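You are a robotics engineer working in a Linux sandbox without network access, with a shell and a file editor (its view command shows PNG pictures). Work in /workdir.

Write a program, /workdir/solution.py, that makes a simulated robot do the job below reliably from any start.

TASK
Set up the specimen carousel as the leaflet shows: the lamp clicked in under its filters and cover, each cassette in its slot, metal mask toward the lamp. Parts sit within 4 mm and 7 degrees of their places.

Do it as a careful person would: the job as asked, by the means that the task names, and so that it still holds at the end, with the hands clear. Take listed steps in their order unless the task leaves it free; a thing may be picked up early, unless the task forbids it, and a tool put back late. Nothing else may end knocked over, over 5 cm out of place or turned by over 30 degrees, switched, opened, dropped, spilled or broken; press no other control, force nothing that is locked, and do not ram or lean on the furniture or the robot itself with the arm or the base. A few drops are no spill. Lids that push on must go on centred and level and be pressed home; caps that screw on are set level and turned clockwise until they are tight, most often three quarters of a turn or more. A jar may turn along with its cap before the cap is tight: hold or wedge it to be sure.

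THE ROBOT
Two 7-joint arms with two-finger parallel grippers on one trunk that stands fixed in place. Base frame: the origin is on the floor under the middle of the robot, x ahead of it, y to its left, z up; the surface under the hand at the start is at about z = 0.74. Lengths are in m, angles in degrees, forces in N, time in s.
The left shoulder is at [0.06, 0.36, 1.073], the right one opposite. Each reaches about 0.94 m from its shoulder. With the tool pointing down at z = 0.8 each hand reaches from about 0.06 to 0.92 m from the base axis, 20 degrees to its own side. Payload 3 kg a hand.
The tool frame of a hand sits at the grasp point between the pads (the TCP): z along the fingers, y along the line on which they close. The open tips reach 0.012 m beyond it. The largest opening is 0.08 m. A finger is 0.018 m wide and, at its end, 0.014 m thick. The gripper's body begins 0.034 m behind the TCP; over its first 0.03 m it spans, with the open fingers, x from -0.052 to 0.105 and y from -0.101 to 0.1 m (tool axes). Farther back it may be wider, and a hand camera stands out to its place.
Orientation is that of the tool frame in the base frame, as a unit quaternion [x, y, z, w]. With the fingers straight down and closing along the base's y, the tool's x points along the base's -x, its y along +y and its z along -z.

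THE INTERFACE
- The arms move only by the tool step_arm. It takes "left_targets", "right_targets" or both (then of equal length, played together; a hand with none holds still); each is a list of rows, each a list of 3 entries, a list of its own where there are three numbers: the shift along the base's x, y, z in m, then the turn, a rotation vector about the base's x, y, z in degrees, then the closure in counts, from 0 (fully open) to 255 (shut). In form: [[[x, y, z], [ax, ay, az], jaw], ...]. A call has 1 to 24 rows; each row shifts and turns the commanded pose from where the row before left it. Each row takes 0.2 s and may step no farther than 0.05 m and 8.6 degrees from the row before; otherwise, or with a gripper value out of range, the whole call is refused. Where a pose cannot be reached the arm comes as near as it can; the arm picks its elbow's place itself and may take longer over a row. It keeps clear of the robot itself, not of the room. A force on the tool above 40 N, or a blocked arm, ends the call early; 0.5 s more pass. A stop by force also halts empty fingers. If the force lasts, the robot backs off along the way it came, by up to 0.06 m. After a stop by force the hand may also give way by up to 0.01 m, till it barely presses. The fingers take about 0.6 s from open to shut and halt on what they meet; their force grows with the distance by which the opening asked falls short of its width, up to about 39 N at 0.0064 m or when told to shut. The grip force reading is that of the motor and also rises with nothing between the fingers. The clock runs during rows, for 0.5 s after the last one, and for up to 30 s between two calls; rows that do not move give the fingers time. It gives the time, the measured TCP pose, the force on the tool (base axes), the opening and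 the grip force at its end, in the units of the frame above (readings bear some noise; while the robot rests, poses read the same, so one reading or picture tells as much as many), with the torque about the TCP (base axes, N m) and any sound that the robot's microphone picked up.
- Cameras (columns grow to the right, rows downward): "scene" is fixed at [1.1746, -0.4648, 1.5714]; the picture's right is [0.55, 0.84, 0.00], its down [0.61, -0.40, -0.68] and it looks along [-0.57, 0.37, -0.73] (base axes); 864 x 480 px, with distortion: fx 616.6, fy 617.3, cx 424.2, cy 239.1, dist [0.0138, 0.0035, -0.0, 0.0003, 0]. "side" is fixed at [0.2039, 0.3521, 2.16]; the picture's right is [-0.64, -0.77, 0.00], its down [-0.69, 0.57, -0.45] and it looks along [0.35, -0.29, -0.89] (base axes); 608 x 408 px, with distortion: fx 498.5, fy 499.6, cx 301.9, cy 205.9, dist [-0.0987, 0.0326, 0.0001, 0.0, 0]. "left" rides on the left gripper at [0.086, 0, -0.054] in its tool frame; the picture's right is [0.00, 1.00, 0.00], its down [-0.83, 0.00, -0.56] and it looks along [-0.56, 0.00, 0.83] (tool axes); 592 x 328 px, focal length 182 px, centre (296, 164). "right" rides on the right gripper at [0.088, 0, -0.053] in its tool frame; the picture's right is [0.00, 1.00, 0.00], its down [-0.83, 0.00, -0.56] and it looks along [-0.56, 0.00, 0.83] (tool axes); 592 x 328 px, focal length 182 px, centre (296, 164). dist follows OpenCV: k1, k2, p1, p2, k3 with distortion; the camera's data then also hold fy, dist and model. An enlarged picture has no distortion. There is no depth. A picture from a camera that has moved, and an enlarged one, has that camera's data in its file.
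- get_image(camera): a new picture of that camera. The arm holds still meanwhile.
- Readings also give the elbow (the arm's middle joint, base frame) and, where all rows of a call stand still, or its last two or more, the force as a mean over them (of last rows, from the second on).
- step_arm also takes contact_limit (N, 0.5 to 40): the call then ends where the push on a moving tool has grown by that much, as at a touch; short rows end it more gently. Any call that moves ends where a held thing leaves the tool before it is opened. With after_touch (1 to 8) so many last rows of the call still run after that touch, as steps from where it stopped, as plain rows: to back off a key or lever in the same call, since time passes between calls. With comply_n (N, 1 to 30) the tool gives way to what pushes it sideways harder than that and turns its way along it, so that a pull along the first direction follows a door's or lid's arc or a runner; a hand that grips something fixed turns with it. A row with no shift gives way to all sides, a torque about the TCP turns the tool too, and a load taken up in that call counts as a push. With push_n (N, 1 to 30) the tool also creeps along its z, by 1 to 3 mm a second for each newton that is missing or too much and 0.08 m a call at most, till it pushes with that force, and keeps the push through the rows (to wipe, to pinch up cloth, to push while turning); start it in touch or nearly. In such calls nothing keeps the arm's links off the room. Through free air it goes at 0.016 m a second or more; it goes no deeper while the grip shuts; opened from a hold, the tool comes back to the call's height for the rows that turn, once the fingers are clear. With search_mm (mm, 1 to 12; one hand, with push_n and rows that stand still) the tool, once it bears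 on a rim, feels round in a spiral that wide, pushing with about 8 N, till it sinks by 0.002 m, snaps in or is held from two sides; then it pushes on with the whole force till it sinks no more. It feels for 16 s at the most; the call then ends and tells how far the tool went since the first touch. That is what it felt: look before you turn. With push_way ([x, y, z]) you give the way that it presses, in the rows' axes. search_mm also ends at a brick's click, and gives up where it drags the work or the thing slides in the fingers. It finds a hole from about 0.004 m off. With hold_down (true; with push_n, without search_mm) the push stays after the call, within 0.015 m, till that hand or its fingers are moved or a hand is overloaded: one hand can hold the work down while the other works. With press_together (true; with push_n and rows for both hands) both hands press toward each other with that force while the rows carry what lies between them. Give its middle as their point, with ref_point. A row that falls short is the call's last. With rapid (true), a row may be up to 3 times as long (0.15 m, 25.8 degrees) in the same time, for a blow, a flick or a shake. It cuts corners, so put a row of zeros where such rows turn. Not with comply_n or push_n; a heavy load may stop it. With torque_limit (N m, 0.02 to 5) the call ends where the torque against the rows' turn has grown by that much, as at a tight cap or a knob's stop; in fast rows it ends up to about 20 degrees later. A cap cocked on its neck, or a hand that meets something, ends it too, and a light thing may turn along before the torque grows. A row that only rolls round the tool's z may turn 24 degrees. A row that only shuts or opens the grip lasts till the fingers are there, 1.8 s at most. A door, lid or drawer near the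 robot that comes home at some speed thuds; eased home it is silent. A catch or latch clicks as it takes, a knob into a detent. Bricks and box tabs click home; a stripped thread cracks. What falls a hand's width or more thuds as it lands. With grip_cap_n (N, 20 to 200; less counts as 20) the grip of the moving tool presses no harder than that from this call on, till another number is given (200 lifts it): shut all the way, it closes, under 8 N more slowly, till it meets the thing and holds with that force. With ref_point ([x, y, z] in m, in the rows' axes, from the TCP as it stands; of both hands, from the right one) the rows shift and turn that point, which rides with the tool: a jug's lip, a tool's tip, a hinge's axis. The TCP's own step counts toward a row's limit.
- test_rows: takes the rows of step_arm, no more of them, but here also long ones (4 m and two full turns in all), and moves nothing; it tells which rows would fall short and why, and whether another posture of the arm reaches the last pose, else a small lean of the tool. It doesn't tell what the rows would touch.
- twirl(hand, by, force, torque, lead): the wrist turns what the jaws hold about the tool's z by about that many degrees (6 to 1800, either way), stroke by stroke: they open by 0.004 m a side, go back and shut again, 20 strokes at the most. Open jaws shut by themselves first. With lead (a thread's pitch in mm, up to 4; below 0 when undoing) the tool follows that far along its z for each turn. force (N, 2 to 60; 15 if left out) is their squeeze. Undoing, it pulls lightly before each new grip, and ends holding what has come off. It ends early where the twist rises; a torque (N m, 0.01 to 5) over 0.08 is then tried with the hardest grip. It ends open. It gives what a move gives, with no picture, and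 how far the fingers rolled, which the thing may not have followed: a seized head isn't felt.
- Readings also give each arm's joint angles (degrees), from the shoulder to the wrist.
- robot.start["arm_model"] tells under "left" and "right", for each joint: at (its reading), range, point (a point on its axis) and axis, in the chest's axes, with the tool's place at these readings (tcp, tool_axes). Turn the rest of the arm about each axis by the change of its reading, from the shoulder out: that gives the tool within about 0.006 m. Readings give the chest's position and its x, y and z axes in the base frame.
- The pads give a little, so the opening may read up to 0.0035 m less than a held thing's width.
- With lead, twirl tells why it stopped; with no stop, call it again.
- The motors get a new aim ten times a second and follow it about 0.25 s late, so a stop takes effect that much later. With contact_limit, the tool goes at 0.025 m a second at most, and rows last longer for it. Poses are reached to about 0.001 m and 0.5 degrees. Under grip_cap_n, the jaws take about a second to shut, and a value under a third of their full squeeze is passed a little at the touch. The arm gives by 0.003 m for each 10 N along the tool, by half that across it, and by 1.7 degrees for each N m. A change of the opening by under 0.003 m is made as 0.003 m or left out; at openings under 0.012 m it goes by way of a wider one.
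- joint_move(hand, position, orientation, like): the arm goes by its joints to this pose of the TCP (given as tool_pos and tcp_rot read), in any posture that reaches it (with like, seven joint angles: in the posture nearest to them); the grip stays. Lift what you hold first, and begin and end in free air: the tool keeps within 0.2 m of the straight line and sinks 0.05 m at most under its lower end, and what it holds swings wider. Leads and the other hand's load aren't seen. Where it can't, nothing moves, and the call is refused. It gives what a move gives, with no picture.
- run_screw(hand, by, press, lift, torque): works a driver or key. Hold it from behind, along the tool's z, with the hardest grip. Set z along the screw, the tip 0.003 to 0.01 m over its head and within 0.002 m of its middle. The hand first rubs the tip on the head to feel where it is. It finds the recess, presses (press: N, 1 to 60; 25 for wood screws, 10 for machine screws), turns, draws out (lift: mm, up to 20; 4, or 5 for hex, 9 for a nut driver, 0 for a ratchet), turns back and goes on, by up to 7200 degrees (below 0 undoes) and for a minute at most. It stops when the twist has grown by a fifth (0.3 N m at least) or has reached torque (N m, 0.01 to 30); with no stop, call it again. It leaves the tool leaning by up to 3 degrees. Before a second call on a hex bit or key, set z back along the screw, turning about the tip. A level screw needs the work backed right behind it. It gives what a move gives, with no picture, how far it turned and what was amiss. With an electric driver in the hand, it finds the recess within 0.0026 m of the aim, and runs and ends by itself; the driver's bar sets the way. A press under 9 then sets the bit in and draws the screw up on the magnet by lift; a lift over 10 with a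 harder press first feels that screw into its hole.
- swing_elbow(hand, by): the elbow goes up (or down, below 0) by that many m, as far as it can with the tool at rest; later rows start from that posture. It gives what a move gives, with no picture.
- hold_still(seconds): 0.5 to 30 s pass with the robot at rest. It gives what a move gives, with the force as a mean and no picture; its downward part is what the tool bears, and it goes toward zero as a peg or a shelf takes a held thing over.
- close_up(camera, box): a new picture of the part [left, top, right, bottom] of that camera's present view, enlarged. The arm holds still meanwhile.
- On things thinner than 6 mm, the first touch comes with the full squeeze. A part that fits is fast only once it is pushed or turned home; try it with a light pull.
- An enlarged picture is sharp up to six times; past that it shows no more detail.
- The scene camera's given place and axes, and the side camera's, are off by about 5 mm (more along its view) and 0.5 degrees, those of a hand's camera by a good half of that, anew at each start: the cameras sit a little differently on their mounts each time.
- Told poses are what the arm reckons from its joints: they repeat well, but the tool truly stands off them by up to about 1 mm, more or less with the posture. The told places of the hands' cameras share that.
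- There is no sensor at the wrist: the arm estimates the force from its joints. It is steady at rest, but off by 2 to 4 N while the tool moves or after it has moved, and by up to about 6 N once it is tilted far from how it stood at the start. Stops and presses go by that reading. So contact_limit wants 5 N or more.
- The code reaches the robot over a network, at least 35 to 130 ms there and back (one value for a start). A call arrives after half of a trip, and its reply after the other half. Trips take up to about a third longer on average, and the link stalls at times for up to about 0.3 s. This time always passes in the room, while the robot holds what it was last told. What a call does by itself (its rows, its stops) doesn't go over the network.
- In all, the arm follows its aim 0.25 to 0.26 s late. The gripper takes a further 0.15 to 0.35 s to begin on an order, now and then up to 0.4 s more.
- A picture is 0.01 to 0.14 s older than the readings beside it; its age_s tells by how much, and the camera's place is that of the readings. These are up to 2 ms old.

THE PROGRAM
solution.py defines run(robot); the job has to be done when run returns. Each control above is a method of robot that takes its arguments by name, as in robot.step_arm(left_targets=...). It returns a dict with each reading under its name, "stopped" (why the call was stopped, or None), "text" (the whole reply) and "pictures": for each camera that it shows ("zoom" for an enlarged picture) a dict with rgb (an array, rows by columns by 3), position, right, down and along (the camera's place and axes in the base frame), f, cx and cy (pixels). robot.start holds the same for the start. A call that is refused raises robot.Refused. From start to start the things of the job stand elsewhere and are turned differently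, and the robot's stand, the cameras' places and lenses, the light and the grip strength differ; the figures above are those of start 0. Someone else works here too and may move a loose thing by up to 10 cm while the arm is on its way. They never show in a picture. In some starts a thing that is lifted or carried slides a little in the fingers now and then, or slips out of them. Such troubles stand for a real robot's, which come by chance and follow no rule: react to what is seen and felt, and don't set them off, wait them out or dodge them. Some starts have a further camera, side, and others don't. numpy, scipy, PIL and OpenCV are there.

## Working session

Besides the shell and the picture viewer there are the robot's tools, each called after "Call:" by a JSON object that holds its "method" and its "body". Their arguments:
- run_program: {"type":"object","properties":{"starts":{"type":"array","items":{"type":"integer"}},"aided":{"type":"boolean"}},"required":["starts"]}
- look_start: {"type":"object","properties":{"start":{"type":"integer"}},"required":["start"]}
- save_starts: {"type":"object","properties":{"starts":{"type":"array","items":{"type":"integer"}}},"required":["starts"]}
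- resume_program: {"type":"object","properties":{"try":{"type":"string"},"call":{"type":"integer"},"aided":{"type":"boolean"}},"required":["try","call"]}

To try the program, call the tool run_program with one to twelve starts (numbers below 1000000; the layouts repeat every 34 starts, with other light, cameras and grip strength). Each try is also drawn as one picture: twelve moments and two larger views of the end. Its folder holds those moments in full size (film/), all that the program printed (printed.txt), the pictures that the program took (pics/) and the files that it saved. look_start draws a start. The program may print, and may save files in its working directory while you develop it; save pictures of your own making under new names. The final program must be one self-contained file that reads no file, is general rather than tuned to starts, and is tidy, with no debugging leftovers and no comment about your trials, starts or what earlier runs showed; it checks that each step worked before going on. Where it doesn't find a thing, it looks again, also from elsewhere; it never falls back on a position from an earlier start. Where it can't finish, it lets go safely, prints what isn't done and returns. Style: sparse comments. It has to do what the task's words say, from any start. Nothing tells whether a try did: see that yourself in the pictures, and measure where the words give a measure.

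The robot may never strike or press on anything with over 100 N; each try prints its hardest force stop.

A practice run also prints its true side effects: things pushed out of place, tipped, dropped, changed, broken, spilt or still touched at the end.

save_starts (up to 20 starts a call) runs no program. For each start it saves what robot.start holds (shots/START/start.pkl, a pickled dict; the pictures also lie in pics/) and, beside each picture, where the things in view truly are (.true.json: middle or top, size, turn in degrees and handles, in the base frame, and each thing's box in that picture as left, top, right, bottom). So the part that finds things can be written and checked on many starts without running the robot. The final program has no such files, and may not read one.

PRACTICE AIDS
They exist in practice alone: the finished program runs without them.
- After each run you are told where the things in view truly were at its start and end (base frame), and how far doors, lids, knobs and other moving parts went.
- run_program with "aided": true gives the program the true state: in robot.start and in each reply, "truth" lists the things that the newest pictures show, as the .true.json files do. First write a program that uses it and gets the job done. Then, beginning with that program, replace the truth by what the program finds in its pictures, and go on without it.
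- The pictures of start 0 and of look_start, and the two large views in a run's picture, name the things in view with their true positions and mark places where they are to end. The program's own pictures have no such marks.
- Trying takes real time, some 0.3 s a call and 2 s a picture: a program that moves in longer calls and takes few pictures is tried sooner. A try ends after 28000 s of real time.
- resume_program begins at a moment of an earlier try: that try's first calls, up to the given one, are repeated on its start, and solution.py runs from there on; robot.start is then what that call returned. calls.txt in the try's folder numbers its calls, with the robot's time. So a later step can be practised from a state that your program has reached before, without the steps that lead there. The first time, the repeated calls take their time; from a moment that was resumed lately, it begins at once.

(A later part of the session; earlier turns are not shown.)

```bash
cd /workdir; ls -la . src runs
```

```text
.:
total 76
drwxr-xr-x  9 agent agent 4096 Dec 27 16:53 .
drwxr-xr-x 22 root  root  4096 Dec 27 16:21 ..
drwxr-xr-x  2 agent agent 4096 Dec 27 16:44 __pycache__
-rw-r--r--  1 agent agent 1861 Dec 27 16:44 kin0.py
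-rw-r--r--  1 agent agent 1471 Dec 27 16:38 m1.py
-rw-r--r--  1 agent agent 1185 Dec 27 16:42 m2.py
-rw-r--r--  1 agent agent 1926 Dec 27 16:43 m3.py
-rw-r--r--  1 agent agent 1475 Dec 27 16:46 m4.py
-rw-r--r--  1 agent agent 2989 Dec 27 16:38 meas.py
-rw-r--r--  1 agent agent  818 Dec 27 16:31 mont.py
drwxr-xr-x  2 agent agent 4096 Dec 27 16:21 pics
drwxr-xr-x  7 agent agent 4096 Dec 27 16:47 runs
drwxr-xr-x 36 agent agent 4096 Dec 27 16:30 shots
-rw-r--r--  1 agent agent 1110 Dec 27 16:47 solution.py
drwxr-xr-x  2 agent agent 4096 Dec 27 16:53 src
drwxr-xr-x  3 agent agent 4096 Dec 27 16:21 start0
drwxr-xr-x  2 agent agent 4096 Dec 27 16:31 v
-rw-r--r--  1 agent agent 3813 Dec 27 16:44 xp.py

runs:
total 28
drwxr-xr-x 7 agent agent 4096 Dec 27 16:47 .
drwxr-xr-x 9 agent agent 4096 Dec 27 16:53 ..
drwxr-xr-x 4 agent agent 4096 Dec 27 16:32 003_start10
drwxr-xr-x 4 agent agent 4096 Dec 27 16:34 004_start12
drwxr-xr-x 4 agent agent 4096 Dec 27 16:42 005_start23
drwxr-xr-x 4 agent agent 4096 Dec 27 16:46 006_start23
drwxr-xr-x 4 agent agent 4096 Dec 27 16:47 007_start12

src:
total 28
drwxr-xr-x 2 agent agent 4096 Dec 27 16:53 .
drwxr-xr-x 9 agent agent 4096 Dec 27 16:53 ..
-rw-r--r-- 1 agent agent 4948 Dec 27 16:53 a_geometry.py
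-rw-r--r-- 1 agent agent 9025 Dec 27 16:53 b_arm.py
```

```bash
cd /workdir; cat src/a_geometry.py src/b_arm.py
```

```text
"""Sets up the light-fastness carousel as its leaflet shows.

Every thing is a small solid model that is fitted to enlarged pictures of the hand cameras. One hand picks a
lying cassette and passes it to the other, which holds it by its tab and lines it up with its slot by sight.
"""
import heapq
import itertools

import cv2
import numpy as np
from scipy.spatial.transform import Rotation

MM = 0.001
TABLE = 0.74
X, Y, Z = np.eye(3)
RANDOM = np.random.default_rng(1)


class Trouble(Exception):
    """A step didn't work; the caller looks again and retries."""


# ---------------------------------------------------------------- poses and boxes

def unit(v):
    return v / (np.linalg.norm(v, axis=-1, keepdims=True) + 1e-12)


def size(v):
    return np.linalg.norm(v, axis=-1)


def pose(place=(0, 0, 0), axes=np.eye(3)):
    place, axes = np.asarray(place, float), np.asarray(axes, float)
    T = np.zeros(np.broadcast_shapes(place.shape[:-1], axes.shape[:-2]) + (4, 4))
    T[..., :3, :3], T[..., :3, 3], T[..., 3, 3] = axes, place, 1
    return T


def spin(vector):
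    vector = np.asarray(vector, float)
    return Rotation.from_rotvec(vector.reshape(-1, 3)).as_matrix().reshape(vector.shape + (3,))


def turn(axis, degrees):
    return pose(axes=spin(np.radians(degrees)[..., None] * axis))


def twist(v):
    return pose(v[..., :3], spin(v[..., 3:]))


def untwist(T):
    return np.r_[T[:3, 3], Rotation.from_matrix(T[:3, :3]).as_rotvec()]


def inverse(T):
    back = np.swapaxes(T[..., :3, :3], -1, -2)
    return pose(-(back @ T[..., :3, 3:])[..., 0], back)


def apply(T, points):
    return np.asarray(points) @ np.swapaxes(T[..., :3, :3], -1, -2) + (T[..., None, :3, 3] if T.ndim > 2 else T[:3, 3])


def aligned(z, x):
    """Axes with the given z, and with x as near to the given one as can be."""
    z = unit(np.asarray(z, float))
    y = unit(np.cross(z, x))
    return np.stack(np.broadcast_arrays(np.cross(y, z), y, z), -1)


def angle(a, b):
    return np.degrees(np.arccos(np.clip((unit(a) * unit(b)).sum(-1), -1, 1)))


def apart(A, B, at=(0, 0, 0)):
    """How far a point (m) and the axes (degrees) of two poses differ."""
    return size(apply(A, at) - apply(B, at)), np.degrees(size(untwist(inverse(A) @ B)[3:]))


def heading(degrees):
    a = np.radians(degrees)
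    return np.stack([np.cos(a), np.sin(a), 0 * a], -1)


def azimuth(v):
    return np.degrees(np.arctan2(v[..., 1], v[..., 0]))


def box(x, y, z):
    """A box from its ranges in mm (a number stands for +/-), as the map of the cube [-1, 1] onto it."""
    low, high = np.array([(-r, r) if np.isscalar(r) else r for r in (x, y, z)]).T * MM
    return pose((low + high) / 2, np.diag(high - low) / 2)[None]


def drum(radius, z, sides=4):
    return turn(Z, np.arange(sides) * 180 / sides) @ box(radius, radius * np.tan(np.pi / 2 / sides), z)


def join(*groups):
    return np.concatenate([np.reshape(g, (-1, 4, 4)) for g in groups] + [np.zeros((0, 4, 4))])


def gaps(A, B):
    """Separating-axis distance of the boxes A[i] and B[i]; below zero they overlap."""
    ha, hb = np.linalg.norm(A[:, :3, :3], axis=1), np.linalg.norm(B[:, :3, :3], axis=1)
    back = np.swapaxes(A[:, :3, :3] / ha[:, None], 1, 2)
    R = back @ (B[:, :3, :3] / hb[:, None])
    t = (back @ (B - A)[:, :3, 3:])[..., 0]
    C = np.abs(R)
    faces = np.maximum(np.abs(t) - ha - (C * hb[:, None]).sum(2),
                       np.abs((R * t[..., None]).sum(1)) - hb - (C * ha[..., None]).sum(1))
    i, j = [1, 2, 0], [2, 0, 1]
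    edges = (np.abs(t[:, j, None] * R[:, i] - t[:, i, None] * R[:, j]) - ha[:, i, None] * C[:, j]
             - ha[:, j, None] * C[:, i] - hb[:, None, i] * C[:, :, j] - hb[:, None, j] * C[:, :, i])
    edges = np.where(C < 0.998, edges / np.sqrt(np.maximum(1 - R * R, 1e-3)), -1)
    return np.maximum(faces.max(1), edges.max((1, 2)))


def clearance(movers, fixed, enough=0.03):
    """For each set of boxes in movers (n, k, 4, 4): its least distance from the fixed boxes."""
    least = np.full(len(movers), enough)
    span = np.abs(movers[..., :3, :3]).sum(-1) + enough
    middle = movers[..., :3, 3]
    for other in fixed:
        n, k = np.nonzero((np.abs(middle - other[:3, 3]) < span + np.abs(other[:3, :3]).sum(-1)).all(-1))
        if len(n):
            np.minimum.at(least, n, gaps(movers[n, k], other[None].repeat(len(n), 0)))
    return least


def hidden(eye, points, boxes, slack=0.7 * MM):
    """Which points have a box between them and the eye."""
    if not len(boxes) or not len(points):
        return np.zeros(len(points), bool)
    back = np.linalg.inv(boxes)
    start = apply(back, eye[None])
    way = apply(back, points) - start
    way = np.where(np.abs(way) < 1e-9, 1e-9, way)
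    a, b = (-1 - start) / way, (1 - start) / way
    enter, leave = np.minimum(a, b).max(2), np.maximum(a, b).min(2)
    length = size(points - eye)
    return ((enter > 0) & ((np.minimum(leave, 1) - enter) * length > slack)).any(0)


# ---------------------------------------------------------------- the arms

FULL_OPENING = 0.08
TIP = 12 * MM
PALM = join(box(20, 103, (-100, -34)), box((-52, -28), 16, (-88, -44)), box((71, 110), 13, (-88, -49)),
            box((25, 85), 6, (-98, -70)))
WRIST = join(box(50, 50, (-275, -100)), turn(Z, 45) @ box(95, 45, (-150, -100)))
TABLE_TOP = box((100, 1400), 1200, (0, 1000 * TABLE))


def fingers(opening):
    y = opening / 2 / MM
    one = join(box(9, (y, y + 14.5), (-5, 12)), box(10, (y + 9, y + 21), (-14, -5)),
               box(10.5, (y + 13, y + 27), (-34, -14)))
    return join(one, turn(Z, 180) @ one)


def hand_boxes(opening):
    return join(fingers(opening), PALM)


class Chain:
    """Kinematics of one arm."""

    def __init__(self, model, chest):
        self.zero = np.radians(model["at"])
        self.low, self.high = np.radians(np.array(model["range"]) + [6, -6]).T
        self.low[3] = np.radians(38)
        self.points = apply(chest, model["point"])
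        self.axes = unit(np.array(model["axis"]) @ chest[:3, :3].T)
        self.tool = chest @ pose(model["tcp"], aligned(model["tool_axes"][2], model["tool_axes"][0]))
        self.skew = np.array([np.cross(np.eye(3), a) for a in self.axes])

    def forward(self, q):
        """Tool poses, and the points and axes of the joints, for postures q (n, 7)."""
        R, shift = np.eye(3)[None], np.zeros((1, 3))
        points, axes = np.empty((2, len(q), 7, 3))
        for j, K in enumerate(self.skew):
            points[:, j], axes[:, j] = R @ self.points[j] + shift, R @ self.axes[j]
            a = (q[:, j] - self.zero[j])[:, None, None]
            R = R @ (np.eye(3) + np.sin(a) * K + (1 - np.cos(a)) * (K @ K))
            shift = points[:, j] - R @ self.points[j]
        return pose(shift, R) @ self.tool, points, axes

    def solve(self, goals, near=None):
        """Postures for the tool poses, and which of them reach. With near, they follow on from those."""
        if near is None:
            q = np.radians([0., 10, 0, 115, 0, 55, 0])[None].repeat(len(goals), 0)
            q[:, 0] = np.radians(azimuth(goals[:, :3, 3] - 0.2 * goals[:, :3, 2] - self.points[0])) * self.axes[0, 2]
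        else:
            q = np.array(np.broadcast_to(near, (len(goals), 7)))
        free = np.ones_like(q)
        middle = (self.low[6] + self.high[6]) / 2
        for step in range(0 if near is None else 22, 40):
            tool, points, axes = self.forward(q)
            D = goals[:, :3, :3] @ np.swapaxes(tool[:, :3, :3], 1, 2)
            axis = (D - np.swapaxes(D, 1, 2))[:, [2, 0, 1], [1, 2, 0]]
            swing = unit(axis) * np.arctan2(size(axis), np.trace(D, axis1=1, axis2=2) - 1)[:, None]
            error = np.c_[goals[:, :3, 3] - tool[:, :3, 3], 0.3 * swing]
            if step == 0:
                q[:, 6] = (swing * axes[:, 6]).sum(1)
                continue
            J = np.concatenate([np.cross(axes, tool[:, None, :3, 3] - points), 0.3 * axes], 2)
            Jw = J * free[..., None]
            pull = -q * [0, 0, 0.4, 0, 0.05, 0, 0] * free * (step < 22)
            gain = np.linalg.solve(np.swapaxes(J, 1, 2) @ Jw + 2e-4 * np.eye(6),
                                   (error - (J * pull[..., None]).sum(1))[..., None])
            move = pull + (Jw @ gain)[..., 0]
            q = q + move / np.maximum(1, np.abs(move).max(1, keepdims=True) / 0.35)
            wrapped = (q[:, 6] - middle + np.pi) % (2 * np.pi) + middle - np.pi
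            free = np.where((q < self.low) | (q > self.high), 0.01, 1.0)
            q = np.clip(q, self.low, self.high)
            if step < 14:
                q[:, 6], free[:, 6] = wrapped, 1
        return q, size(error) < 0.4 * MM

    def strain(self, q):
        """Grows as postures near the joints' limits, a straight elbow or an elbow swung far out."""
        room = np.degrees(np.minimum(q - self.low, self.high - q))
        return (np.maximum(0, 1 - room / 15) ** 2).sum(-1) + 0.5 * q[..., 2] ** 2

    def limbs(self, q):
        tool, points, axes = self.forward(q)

        def limb(a, b, across, half):
            axes_ = aligned(b - a, across)
            extent = np.stack(np.broadcast_arrays(*half, size(b - a) / 2 + 0.055), -1)
            return pose((a + b) / 2, axes_ * extent[:, None])[:, None]

        return np.concatenate([tool[:, None] @ WRIST,
                               limb(points[:, 1], points[:, 3], axes[:, 3], (0.09, 0.07)),
                               limb(points[:, 3], points[:, 5], axes[:, 5], (0.09, 0.06)),
                               limb(points[:, 5], tool[:, :3, 3] - 0.207 * tool[:, :3, 2], axes[:, 5], (0.06, 0.06))],
                              1)


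class Arm:
    """One arm with its gripper: readings, the commanded pose, and what it holds."""

    def __init__(self, robot, name):
        self.robot, self.name = robot, name
        self.side = 1 if name == "left" else -1
        start = robot.start
        x, _, z = start["chest axes"]
        self.chain = Chain(start["arm_model"][name], pose(start["chest position"], aligned(z, x)))
        self.jaw = 0
        self.held = self.grip = self.width = None
        self.read(start)
        self.aim = self.tool
        self.camera = Camera(robot, name, self)

    def read(self, reply):
        self.tool = pose(reply[self.name + "_tool_pos"], Rotation.from_quat(reply[self.name + "_tcp_rot"]).as_matrix())
        self.q = np.radians(reply[self.name + "_joint angles"])
        self.opening = reply[self.name + "_opening"]
        self.force = np.array(reply[self.name + "_ft_force"])
        if self.held:
            self.held.pose = self.tool @ self.grip

    def boxes(self, q=None, load=True):
        """The boxes of the hand, its load and the arm, for each of the postures q."""
        q = self.q[None] if q is None else q
        rigid = hand_boxes(self.opening)
        if self.held and load:
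            rigid = join(rigid, self.grip @ self.held.shape.boxes)
        return np.concatenate([self.chain.forward(q)[0][:, None] @ rigid, self.chain.limbs(q)], 1)

    def play(self, rows, **options):
        try:
            reply = self.robot.step_arm(**{self.name + "_targets": rows}, **options)
        except self.robot.Refused as refusal:
            raise Trouble(f"{self.name} arm: {refusal}")
        self.read(reply)
        return reply

    def check_load(self):
        if self.held and abs(self.opening - self.width) > max(4 * MM, 0.3 * self.width):
            part, self.held = self.held, None
            part.sure = False
            raise Trouble(f"the {part.name} slipped out of the {self.name} hand")

    def line(self, goal, step=0.04, touch=None):
        """Moves the tool straight to a pose. With touch (N) it ends at a contact; the reply tells."""
        shift = goal[:3, 3] - self.aim[:3, 3]
        swing = Rotation.from_matrix(goal[:3, :3] @ self.aim[:3, :3].T).as_rotvec(degrees=True)
        count = int(max(size(shift) / step, size(swing) / 8)) + 1
        row = [(shift / count).tolist(), (swing / count).tolist(), self.jaw]
        start, options = self.aim, {"contact_limit": touch} if touch else {}
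        for done in range(0, count, 24):
            reply = self.play([row] * min(24, count - done), **options)
            if reply["stopped"]:
                break
        self.aim = goal
        if reply["stopped"] and touch:
            share = np.clip((self.tool - start)[:3, 3] @ shift / max(shift @ shift, 1e-9), 0, 1)
            self.aim = pose(start[:3, 3] + share * shift, spin(np.radians(swing) * share) @ start[:3, :3])
        gap, tilt = apart(self.aim, self.tool)
        astray = gap > (8 if touch else 3) * MM or tilt > 3
        if astray:
            self.aim = self.tool
        self.check_load()
        if not touch and (reply["stopped"] or gap > 8 * MM or tilt > 4):
            raise Trouble(f"the {self.name} arm was stopped: {reply['stopped'] or 'out of reach'}")
        return reply

    def swing_to(self, q):
        goal = self.chain.forward(q[None])[0][0]
        try:
            reply = self.robot.joint_move(hand=self.name, position=goal[:3, 3].tolist(), like=np.degrees(q).tolist(),
                                          orientation=Rotation.from_matrix(goal[:3, :3]).as_quat().tolist())
        except self.robot.Refused as refusal:
            raise Trouble(f"{self.name} arm: {refusal}")
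        self.read(reply)
        gap, tilt = apart(goal, self.tool)
        self.aim = goal if gap < 3 * MM and tilt < 2 else self.tool
        self.check_load()
        if reply["stopped"] or gap > 8 * MM or tilt > 4:
            raise Trouble(f"the {self.name} arm was stopped: {reply['stopped'] or 'out of reach'}")

    def set_jaws(self, opening):
        jaw = int(np.clip(round(255 * (1 - opening / FULL_OPENING)), 0, 255))
        if jaw != self.jaw or abs(self.opening - opening) > 3 * MM:
            self.jaw = jaw
            self.play([[[0, 0, 0], [0, 0, 0], jaw]])

    def release(self, opening):
        self.held = None
        self.set_jaws(opening)
```

```bash
cd /workdir; cat meas.py xp.py kin0.py mont.py; cat solution.py
```

```text
import numpy as np, cv2, pickle
from scipy.spatial.transform import Rotation as Rot
from scipy.optimize import least_squares
from scipy.ndimage import map_coordinates, gaussian_filter
def camof(q,off=np.zeros(6)):
    R=np.array([q['right'],q['down'],q['along']]).T
    u,_,vt=np.linalg.svd(R);R=u@vt
    return np.array(q['position'])+R@off[:3], R@Rot.from_rotvec(off[3:]).as_matrix()
def proj(q,X,off=np.zeros(6)):
    c,R=camof(q,off); d=(np.asarray(X)-c)@R
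    return np.stack([q['cx']+q['f']*d[...,0]/d[...,2],q['cy']+q['f']*d[...,1]/d[...,2]],-1)
def tri(obs,off=np.zeros(6)):
    r=least_squares(lambda X:np.concatenate([proj(q,X,off)-uv for q,uv in obs]),[0.6,0,0.75]); return r.x,np.abs(r.fun).max()
def back(q,uv,z,off=np.zeros(6)):
    c,R=camof(q,off); d=R@[(uv[0]-q['cx'])/q['f'],(uv[1]-q['cy'])/q['f'],1]; return c+d*(z-c[2])/d[2]
def seg(a,b,n,m=0.15):
    t=np.linspace(m,1-m,n)[:,None]; a=np.asarray(a,float);b=np.asarray(b,float)
    return a+t*(b-a), np.tile((b-a)/np.linalg.norm(b-a),(n,1))
def circ(c,r,n=48):
    a=np.arange(n)*2*np.pi/n; u=np.stack([np.cos(a),np.sin(a),0*a],1)
    return np.asarray(c)+r*u, np.stack([-u[:,1],u[:,0],0*a],1)
def generic_fit(model,x0,pics,offidx,ranges=(8,6,4,3,2),prior=None,names=None,draw=None):
    # model(x,campos)->X,T,mask,polarity ; polarity +1: brighter along normal (left of tangent)
    x=np.array(x0,float)
    G=[gaussian_filter(q['rgb'].astype(float),(0.7,0.7,0)) for q in pics]
    off=lambda x:(x[offidx:offidx+6] if offidx is not None else generic_fit.off)
    for rg in ranges:
        obs=[]
        for q,g in zip(pics,G):
            c=camof(q,off(x))[0]
            X,T,m=model(x,c)
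            p=proj(q,X,off(x)); t=proj(q,X+1e-4*T,off(x))-p; t/=np.linalg.norm(t,axis=1)[:,None]+1e-12; n=np.stack([-t[:,1],t[:,0]],1)
            s=np.arange(-rg-0.5,rg+0.6,0.25); P=p[:,None]+s[None,:,None]*n[:,None]
            m=m&(P.min((1,2))>1)&(P[...,0].max(1)<g.shape[1]-2)&(P[...,1].max(1)<g.shape[0]-2)
            v=np.stack([map_coordinates(g[...,k],[P[...,1],P[...,0]],order=1) for k in range(3)],-1)
            d=np.linalg.norm(v[:,4:]-v[:,:-4],axis=2); k=d.argmax(1); m=m&(d.max(1)>6)&(k>0)&(k<d.shape[1]-1)
            e=p+n*s[2:-2][k][:,None]
            obs.append((q,c,m,e,n))
        def res(y):
            r=[((proj(q,model(y,c)[0][m],off(y))-e[m])*n[m]).sum(1) for q,c,m,e,n in obs]
            if prior: r.append(prior(y))
            return np.concatenate(r)
        r=least_squares(res,x,loss='cauchy',f_scale=max(0.4,rg/5),x_scale=1e-3,diff_step=None); x=r.x
        print(rg,len(r.fun),np.median(np.abs(r.fun)).round(3))
    if draw:
        ims=[]
        for q,c,m,e,n in obs:
            im=cv2.resize(q['rgb'][...,::-1],None,fx=2,fy=2); X,T,mm=model(x,c)
            for u,ok in zip(proj(q,X[mm],off(x)),m[mm]):
                if np.abs(u).max()<5000: cv2.circle(im,(int(u[0]*2+1),int(u[1]*2+1)),1,(0,255,0) if ok else (0,0,255),-1)
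            ims.append(im)
        return x,ims
    return x
import numpy as np, cv2, pickle, time
from kin0 import *
def rx(a): return rot([np.radians(a),0,0])
def ry(a): return rot([0,np.radians(a),0])
def rz(a): return rot([0,0,np.radians(a)])
DOWN=ry(180)
def frame(z,x):
    z=np.array(z,float);z/=np.linalg.norm(z);x=np.array(x,float);x-=z*(x@z);x/=np.linalg.norm(x);return np.stack([x,np.cross(z,x),z],1)
class X:
    def __init__(s,robot):
        s.r=robot;s.S=dict(robot.start);s.pics=[];s.jaw={'left':0,'right':0};s.T=s.S.get('truth')
    def pose(s,h): return pose(Rot.from_quat(s.S[h+'_tcp_rot']).as_matrix(),s.S[h+'_tool_pos'])
    def rows(s,h,rows,**kw):
        r=s.r.step_arm(**{h+'_targets':rows},**kw); s.S.update(r); return r
    def go(s,h,R,p,jaw=None,step=0.045,quiet=False,**kw):
        if jaw is not None: s.jaw[h]=jaw
        T=s.pose(h); d=np.array(p)-T[:3,3]; w=Rot.from_matrix(R@T[:3,:3].T).as_rotvec(degrees=True)
        n=int(np.ceil(max(np.linalg.norm(d)/step,np.linalg.norm(w)/8,1)))
        r=s.rows(h,[[list(d/n),list(w/n),s.jaw[h]]]*n,**kw); T=s.pose(h)
        if not quiet: print('go',h,n,np.round((T[:3,3]-p)*1e3,1),Rot.from_matrix(T[:3,:3]@R.T).as_rotvec(degrees=True).round(2),r['stopped'],r[h+'_joint angles'],r[h+'_ft_force'],r[h+'_opening'],[l for l in r['text'].split('\n') if not l.startswith(('left','right','chest','time'))])
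        return r
    def grip(s,h,jaw,**kw):
        s.jaw[h]=jaw; r=s.rows(h,[[[0,0,0],[0,0,0],jaw]],**kw); print('grip',h,jaw,r[h+'_opening'],r[h+'_grasp_force'],r[h+'_ft_force'],r['time'],r['stopped'],[l for l in r['text'].split('\n') if not l.startswith(('left','right','chest','time'))]); return r
    def cu(s,cam,X,half,name):
        if cam in('left','right'):
            T=s.pose(cam); M=T[:3,:3]
            c=T[:3,3]+M@np.array([0.086,0,-0.054]); ri=M@[0,1,0]; dn=M@[-0.83,0,-0.56]; al=M@[-0.56,0,0.83]; f=182;cx=296;cy=164
        else:
            q=s.r.start['pictures'][cam]; c=q['position'];ri=q['right'];dn=q['down'];al=q['along'];f=q['f'];cx=q['cx'];cy=q['cy']
        H,W=s.r.start['pictures'][cam]['rgb'].shape[:2]
        d=np.array(X)-c; u=cx+f*(d@ri)/(d@al); v=cy+f*(d@dn)/(d@al); r=half*f/(d@al)
        try: rr=s.r.close_up(camera=cam,box=[int(max(0,u-r)),int(max(0,v-r)),int(min(W,u+r)),int(min(H,v+r))])
        except s.r.Refused as e: print(name,e); return
        q=rr['pictures']['zoom']; q['name']=name; q['cam']=cam; q['tcp']={h:s.pose(h) for h in('left','right')}; q['opening']={h:s.S[h+'_opening'] for h in('left','right')}; q['truth']=rr.get('truth')
        s.pics.append(q); cv2.imwrite(name+'.png',q['rgb'][...,::-1])
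    def look(s,h,X,dist,R,ang=20):
        cam=np.array(X)-dist*R@[-np.sin(np.radians(ang)),0,np.cos(np.radians(ang))]
        return s.go(h,R,cam-R@[0.086,0,-0.054])
    def save(s): pickle.dump((s.pics,s.T),open('pics.pkl','wb'))
    def jm(s,h,R,p):
        c=Chain(s.r.start['arm_model'][h],s.r.start['chest position'],s.r.start['chest axes'])
        seeds=np.radians([[0,10,0,110,0,60,a] for a in(-170,-90,0,90)])
        q,e=c.ik(np.tile(pose(R,p),(4,1,1)),seeds); cost=e*1e3+np.abs(q-np.radians([0,10,0,110,0,60,-45])).sum(1); q=q[cost.argmin()]
        t=time.time(); t0=s.S['time']
        r=s.r.joint_move(hand=h,position=list(p),orientation=list(Rot.from_matrix(R).as_quat()),like=list(np.degrees(q))); s.S.update(r); T=s.pose(h)
        print('jm',h,np.degrees(q).round(1),e[cost.argmin()].round(4),r[h+'_joint angles'],np.round((T[:3,3]-p)*1e3,1),Rot.from_matrix(T[:3,:3]@R.T).as_rotvec(degrees=True).round(2),round(r['time']-t0,1),round(time.time()-t,1),r['stopped'],[l for l in r['text'].split('\n') if not l.startswith(('left','right','chest','time'))])
    def jlook(s,h,X,dist,R,ang=20):
        cam=np.array(X)-dist*R@[-np.sin(np.radians(ang)),0,np.cos(np.radians(ang))]
        return s.jm(h,R,cam-R@[0.086,0,-0.054])
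import numpy as np
from scipy.spatial.transform import Rotation as Rot
def rot(v):
    return Rot.from_rotvec(v).as_matrix()
def pose(R=np.eye(3),p=(0,0,0)):
    T=np.eye(4);T[:3,:3]=R;T[:3,3]=p;return T
class Chain:
    def __init__(s,m,chest,axes):
        A=np.array(axes).T
        s.q0=np.radians(m['at']); s.lo,s.hi=np.radians(m['range']).T
        s.pt=np.array(m['point'])@A.T+chest; ax=np.array(m['axis'])@A.T; s.ax=ax/np.linalg.norm(ax,axis=1)[:,None]
        u,_,v=np.linalg.svd(A@np.array(m['tool_axes']).T)
        s.T0=pose(u@v,A@m['tcp']+chest)
        s.K=np.array([np.cross(np.eye(3),a) for a in s.ax]); s.K2=s.K@s.K
    def fk(s,q):
        q=np.atleast_2d(q);n=len(q)
        R=np.tile(np.eye(3),(n,1,1));t=np.zeros((n,3));P=np.empty((n,7,3));A=np.empty((n,7,3))
        for j in range(7):
            P[:,j]=R@s.pt[j]+t;A[:,j]=R@s.ax[j]
            d=(q[:,j]-s.q0[j])[:,None,None]
            R=R@(np.eye(3)+np.sin(d)*s.K[j]+(1-np.cos(d))*s.K2[j]); t=P[:,j]-R@s.pt[j]
        T=np.tile(np.eye(4),(n,1,1));T[:,:3,:3]=R@s.T0[:3,:3];T[:,:3,3]=R@s.T0[:3,3]+t
        return T,P,A
    def ik(s,T,q,iters=60,rest=None):
        T=T.reshape(-1,4,4);n=len(T);q=np.array(np.broadcast_to(q,(n,7)))
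        lo,hi=s.lo+0.1,s.hi-0.1; lo=lo.copy(); lo[3]=np.radians(35)
        for i in range(iters):
            F,P,A=s.fk(q)
            e=np.c_[T[:,:3,3]-F[:,:3,3],0.3*Rot.from_matrix(T[:,:3,:3]@F[:,:3,:3].transpose(0,2,1)).as_rotvec()]
            J=np.concatenate([np.cross(A,F[:,None,:3,3]-P),0.3*A],2).transpose(0,2,1)
            pull=-0.3*q*np.array([0,0,1,0,0.2,0,0])*(i<iters-15)
            d=pull+(J.transpose(0,2,1)@np.linalg.solve(J@J.transpose(0,2,1)+1e-3*np.eye(6),(e-(J@pull[...,None])[...,0])[...,None]))[...,0]
            q=np.clip(q+d/np.maximum(1,np.abs(d).max(1,keepdims=True)/0.3),lo,hi)
        return q,np.linalg.norm(e,axis=1)
import cv2, numpy as np, sys
def mont(files, out, cols=2, size=None, labels=None):
    ims=[cv2.imread(f) if isinstance(f,str) else f for f in files]
    if size is None: size=(ims[0].shape[1],ims[0].shape[0])
    ims=[cv2.resize(i,size,interpolation=cv2.INTER_AREA if i.shape[1]>size[0] else cv2.INTER_CUBIC) for i in ims]
    for k,i in enumerate(ims):
        l=labels[k] if labels else (files[k][-24:] if isinstance(files[k],str) else str(k))
        cv2.putText(i,l,(3,14),0,0.5,(0,0,255),1)
    while len(ims)%cols: ims.append(np.zeros_like(ims[0]))
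    cv2.imwrite(out,np.vstack([np.hstack(ims[r:r+cols]) for r in range(0,len(ims),cols)]))
if __name__=='__main__':
    cols=int(sys.argv[2]); w=int(sys.argv[3])
    i=cv2.imread(sys.argv[4]); mont(sys.argv[4:],sys.argv[1],cols,(w,int(w*i.shape[0]/i.shape[1])))
import sys; sys.path.insert(0,'/workdir')
from xp import *
def run(robot):
    x=X(robot); T=x.T
    C=np.array(T[0]['centre'])
    x.jm('left',DOWN,[0.45,0.4,1.1])
    t=T[9]; p=np.array(t['centre']); yaw=t['yaw']
    # width axis = yaw ; long axis perpendicular
    R=rz(yaw+90)@DOWN
    x.jm('right',R,p+[0,0,0.1]); x.cu('right',p,0.06,'pre'); x.go('right',R,[p[0],p[1],0.7545],jaw=90,step=0.02,contact_limit=10); x.grip('right',255); x.cu('right',p,0.05,'held')
    x.go('right',R,p+[0,0,0.15]); 
    r=robot.get_image(camera='right'); cv2.imwrite('own.png',r['pictures']['right']['rgb'][...,::-1])
    H=np.array([0.45,0,1.0])
    x.jm('right',frame([0,1,-0.3],[-1,0,0]),H)
    Rr=x.pose('right')[:3,:3]; c=H+Rr[:,2]*0.008
    x.jlook('left',c,0.2,frame([0,-1,-0.3],[0,0,1]),ang=0)
    for k,R in enumerate((frame([0,1,0.3],[-1,0,0]),frame([0,1,-0.3],[-1,0,0]),frame([0,0.3,-1],[-1,0,0]),frame([0,0.3,-1],[0,-1,0]),frame([0,0.3,-1],[0,1,0]))):
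        x.jm('right',R,H)
        x.cu('left',c,0.04,'c%d'%k); x.cu('left',c+R[:,0]*0.04,0.018,'ca%d'%k); x.cu('left',c-R[:,0]*0.04,0.018,'cb%d'%k)
    x.save()
```

View /workdir/start0/pics/000_scene.png

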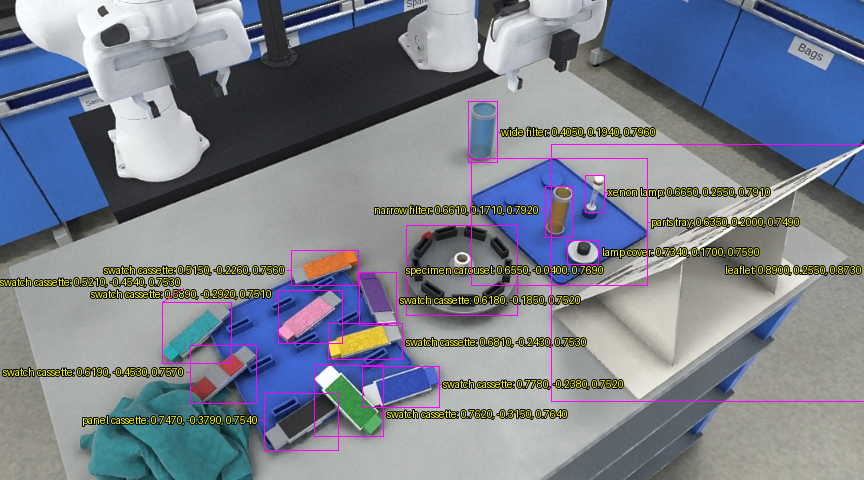

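```bash
cd /workdir; ls v runs/* shots/0 shots/0/pics; cat shots/0/pics/*scene*.true.json | head -c 3500
```

```text
runs/003_start10:
calls.txt
car.png
film
film.png
l.png
leaf_a.png
leaf_all.png
leaf_b.png
leaf_c.png
leaf_d.png
parts.png
pics
printed.txt
solution.py

runs/004_start12:
calls.txt
car0.png
car1.png
car2.png
car3.png
cas1_0.png
cas1_1.png
cas1_2.png
cas2_0.png
cas2_1.png
cas2_2.png
cas3_0.png
cas3_1.png
cas3_2.png
cas6_0.png
cas6_1.png
cas6_2.png
film
film.png
hub0.png
hub1.png
hub2.png
hub3.png
part10_0.png
part10_1.png
part11_0.png
part11_1.png
part12_0.png
part12_1.png
part12_2.png
part13_0.png
part13_1.png
pics
pics.pkl
printed.txt
slot0.png
slot1.png
slot2.png
slot3.png
solution.py

runs/005_start23:
arm0.png
arm1.png
arm2.png
arm3.png
calls.txt
film
film.png
fing0.png
fing1.png
fing2.png
fing3.png
hand0.png
hand1.png
hand2.png
hand3.png
ho0.png
ho1.png
own.png
pics
pics.pkl
printed.txt
sc0.png
sc1.png
sc2.png
sc3.png
solution.py

runs/006_start23:
calls.txt
car0.png
car1.png
car2.png
car3.png
car4.png
car5.png
cover_all.png
cover_bot.png
cover_own.png
cover_own2.png
cover_set.png
cover_top.png
film
film.png
hub0.png
hub1.png
hub2.png
hub3.png
hub4.png
hub5.png
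lamp_all.png
lamp_bot.png
lamp_own.png
lamp_own2.png
lamp_set.png
lamp_top.png
narrow_all.png
narrow_bot.png
narrow_own.png
narrow_own2.png
narrow_set.png
narrow_top.png
pics
pics.pkl
printed.txt
solution.py
wide_all.png
wide_bot.png
wide_own.png
wide_own2.png
wide_set.png
wide_top.png

runs/007_start12:
c0.png
c1.png
c2.png
c3.png
c4.png
ca0.png
ca1.png
ca2.png
ca3.png
ca4.png
calls.txt
cb0.png
cb1.png
cb2.png
cb3.png
cb4.png
film
film.png
held.png
own.png
pics
pics.pkl
pre.png
printed.txt
solution.py

shots/0:
pics
start.pkl

shots/0/pics:
000_left.json
000_left.png
000_left.true.json
000_right.json
000_right.png
000_right.true.json
000_scene.json
000_scene.png
000_scene.true.json
000_side.json
000_side.png
000_side.true.json

v:
a.png
b.png
{"time_s": 0.0, "things": [{"name": "specimen carousel", "centre": [0.655, -0.04, 0.769], "size": [0.188, 0.191, 0.058], "yaw": -84.0, "tilt": 0, "foot_top_z": [0.74, 0.798], "box": [406, 225, 517, 315]}, {"name": "panel cassette", "centre": [0.747, -0.379, 0.754], "size": [0.038, 0.012, 0.112], "yaw": -174.0, "tilt": 91, "foot_top_z": [0.744, 0.765], "box": [264, 393, 338, 450]}, {"name": "swatch cassette", "centre": [0.619, -0.453, 0.757], "size": [0.038, 0.012, 0.112], "yaw": -167.0, "tilt": 94, "foot_top_z": [0.744, 0.771], "box": [190, 345, 256, 403]}, {"name": "swatch cassette", "centre": [0.762, -0.315, 0.764], "size": [0.038, 0.012, 0.112], "yaw": 106.0, "tilt": 109, "foot_top_z": [0.74, 0.788], "box": [314, 365, 383, 436]}, {"name": "swatch cassette", "centre": [0.681, -0.243, 0.753], "size": [0.038, 0.012, 0.112], "yaw": -16.0, "tilt": 92, "foot_top_z": [0.745, 0.761], "box": [328, 323, 402, 359]}, {"name": "swatch cassette", "centre": [0.618, -0.185, 0.752], "size": [0.038, 0.012, 0.112], "yaw": -104.0, "tilt": 92, "foot_top_z":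 [0.738, 0.766], "box": [359, 272, 396, 325]}, {"name": "swatch cassette", "centre": [0.515, -0.226, 0.756], "size": [0.038, 0.012, 0.112], "yaw": 171.0, "tilt": 90, "foot_top_z": [0.749, 0.763], "box": [291, 250, 358, 285]}, {"name": "swatch cassette", "centre": [0.778, -0.238, 0.752], "size": [0.038, 0.012, 0.112], "yaw": 167.0, "tilt": 91, "foot_top_z": [0.739, 0.765], "box": [362, 366, 439, 407]}, {"name": "swatch cassette", "centre": [0.589, -0.292, 0.751], "size": [0.038, 0.012, 0.112], "yaw": 13.0, "tilt": 89, "foot_top_z": [0.744, 0.757], "box": [278, 290, 342, 343]}, {"name": "swatch cassette", "centre": [0.521, -0.454, 0.753], "size": [0.038, 0.012, 0.112], "yaw": 15.0, "tilt": 97, "foot_top_z": [0.74, 0.767], "box": [162, 302, 231, 363]}, {"name": "narrow filter", "centre": [0.661, 0.171, 0.792], "size": [0.032, 0.032, 0.095], "yaw": -41.0, "tilt": 0, "foot_top_z": [0.745, 0.84], "box": [545, 186, 572, 237]}, {"name": "wide filter", "centre": [0.405, 0.194, 0.796], "size": [0.05, 0.05, 0.113], "yaw": -100.0, "tilt": 0, "foot_top_z": [0.74, 0.853], "box": [468, 101, 497, 162]}, {"name": "lamp cover", "centre": [0.734, 0.17, 0.759], "size": [0.054, 0.054, 0.028], "yaw": -1.0, "tilt": 0, "foot_top_z": [0.745, 0.773], "box": [567, 240, 598, 264]}, {"name": "xenon lamp", "centre": [0.665, 0.255, 0.791], "size": [0.018, 0.018, 0.092], "yaw": -90.0, "tilt": 0, "foot_top_z": [0.745, 0.837], "box": [585, 175, 604, 212]}, {"name": "parts tray", "centre": [0.635, 0.2, 0.749], "size": [0.22, 0.26, 0.019], "yaw": -90.0, "tilt": 0, "foot_top_z": [0.74, 0.759], "box": [471, 158, 647, 285]}, {"name": "leaflet", "centre": [0.89, 0.255, 0.873], "size": [0.42, 0.193, 0.265], "yaw": -90.0, "tilt": 0, "foot_top_z": [0.74, 1.005], "box": [551, 144, 865, 401]}]}
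```

```bash
cd /workdir; python3 mont.py v/a.png 4 400 runs/004_start12/cas1_0.png runs/004_start12/cas1_1.png runs/004_start12/cas2_0.png runs/004_start12/cas2_1.png runs/004_start12/cas3_0.png runs/004_start12/cas3_1.png runs/004_start12/cas6_0.png runs/004_start12/cas6_1.png runs/007_start12/c0.png runs/007_start12/c1.png runs/007_start12/c2.png runs/007_start12/held.png; python3 mont.py v/b.png 4 400 runs/006_start23/car0.png runs/006_start23/car2.png runs/006_start23/hub0.png runs/004_start12/slot0.png runs/006_start23/lamp_all.png runs/006_start23/narrow_all.png runs/006_start23/wide_all.png runs/006_start23/cover_all.png runs/004_start12/part10_0.png runs/004_start12/part11_0.png runs/004_start12/part12_0.png runs/004_start12/part13_0.png
```

```text
(no output)
```

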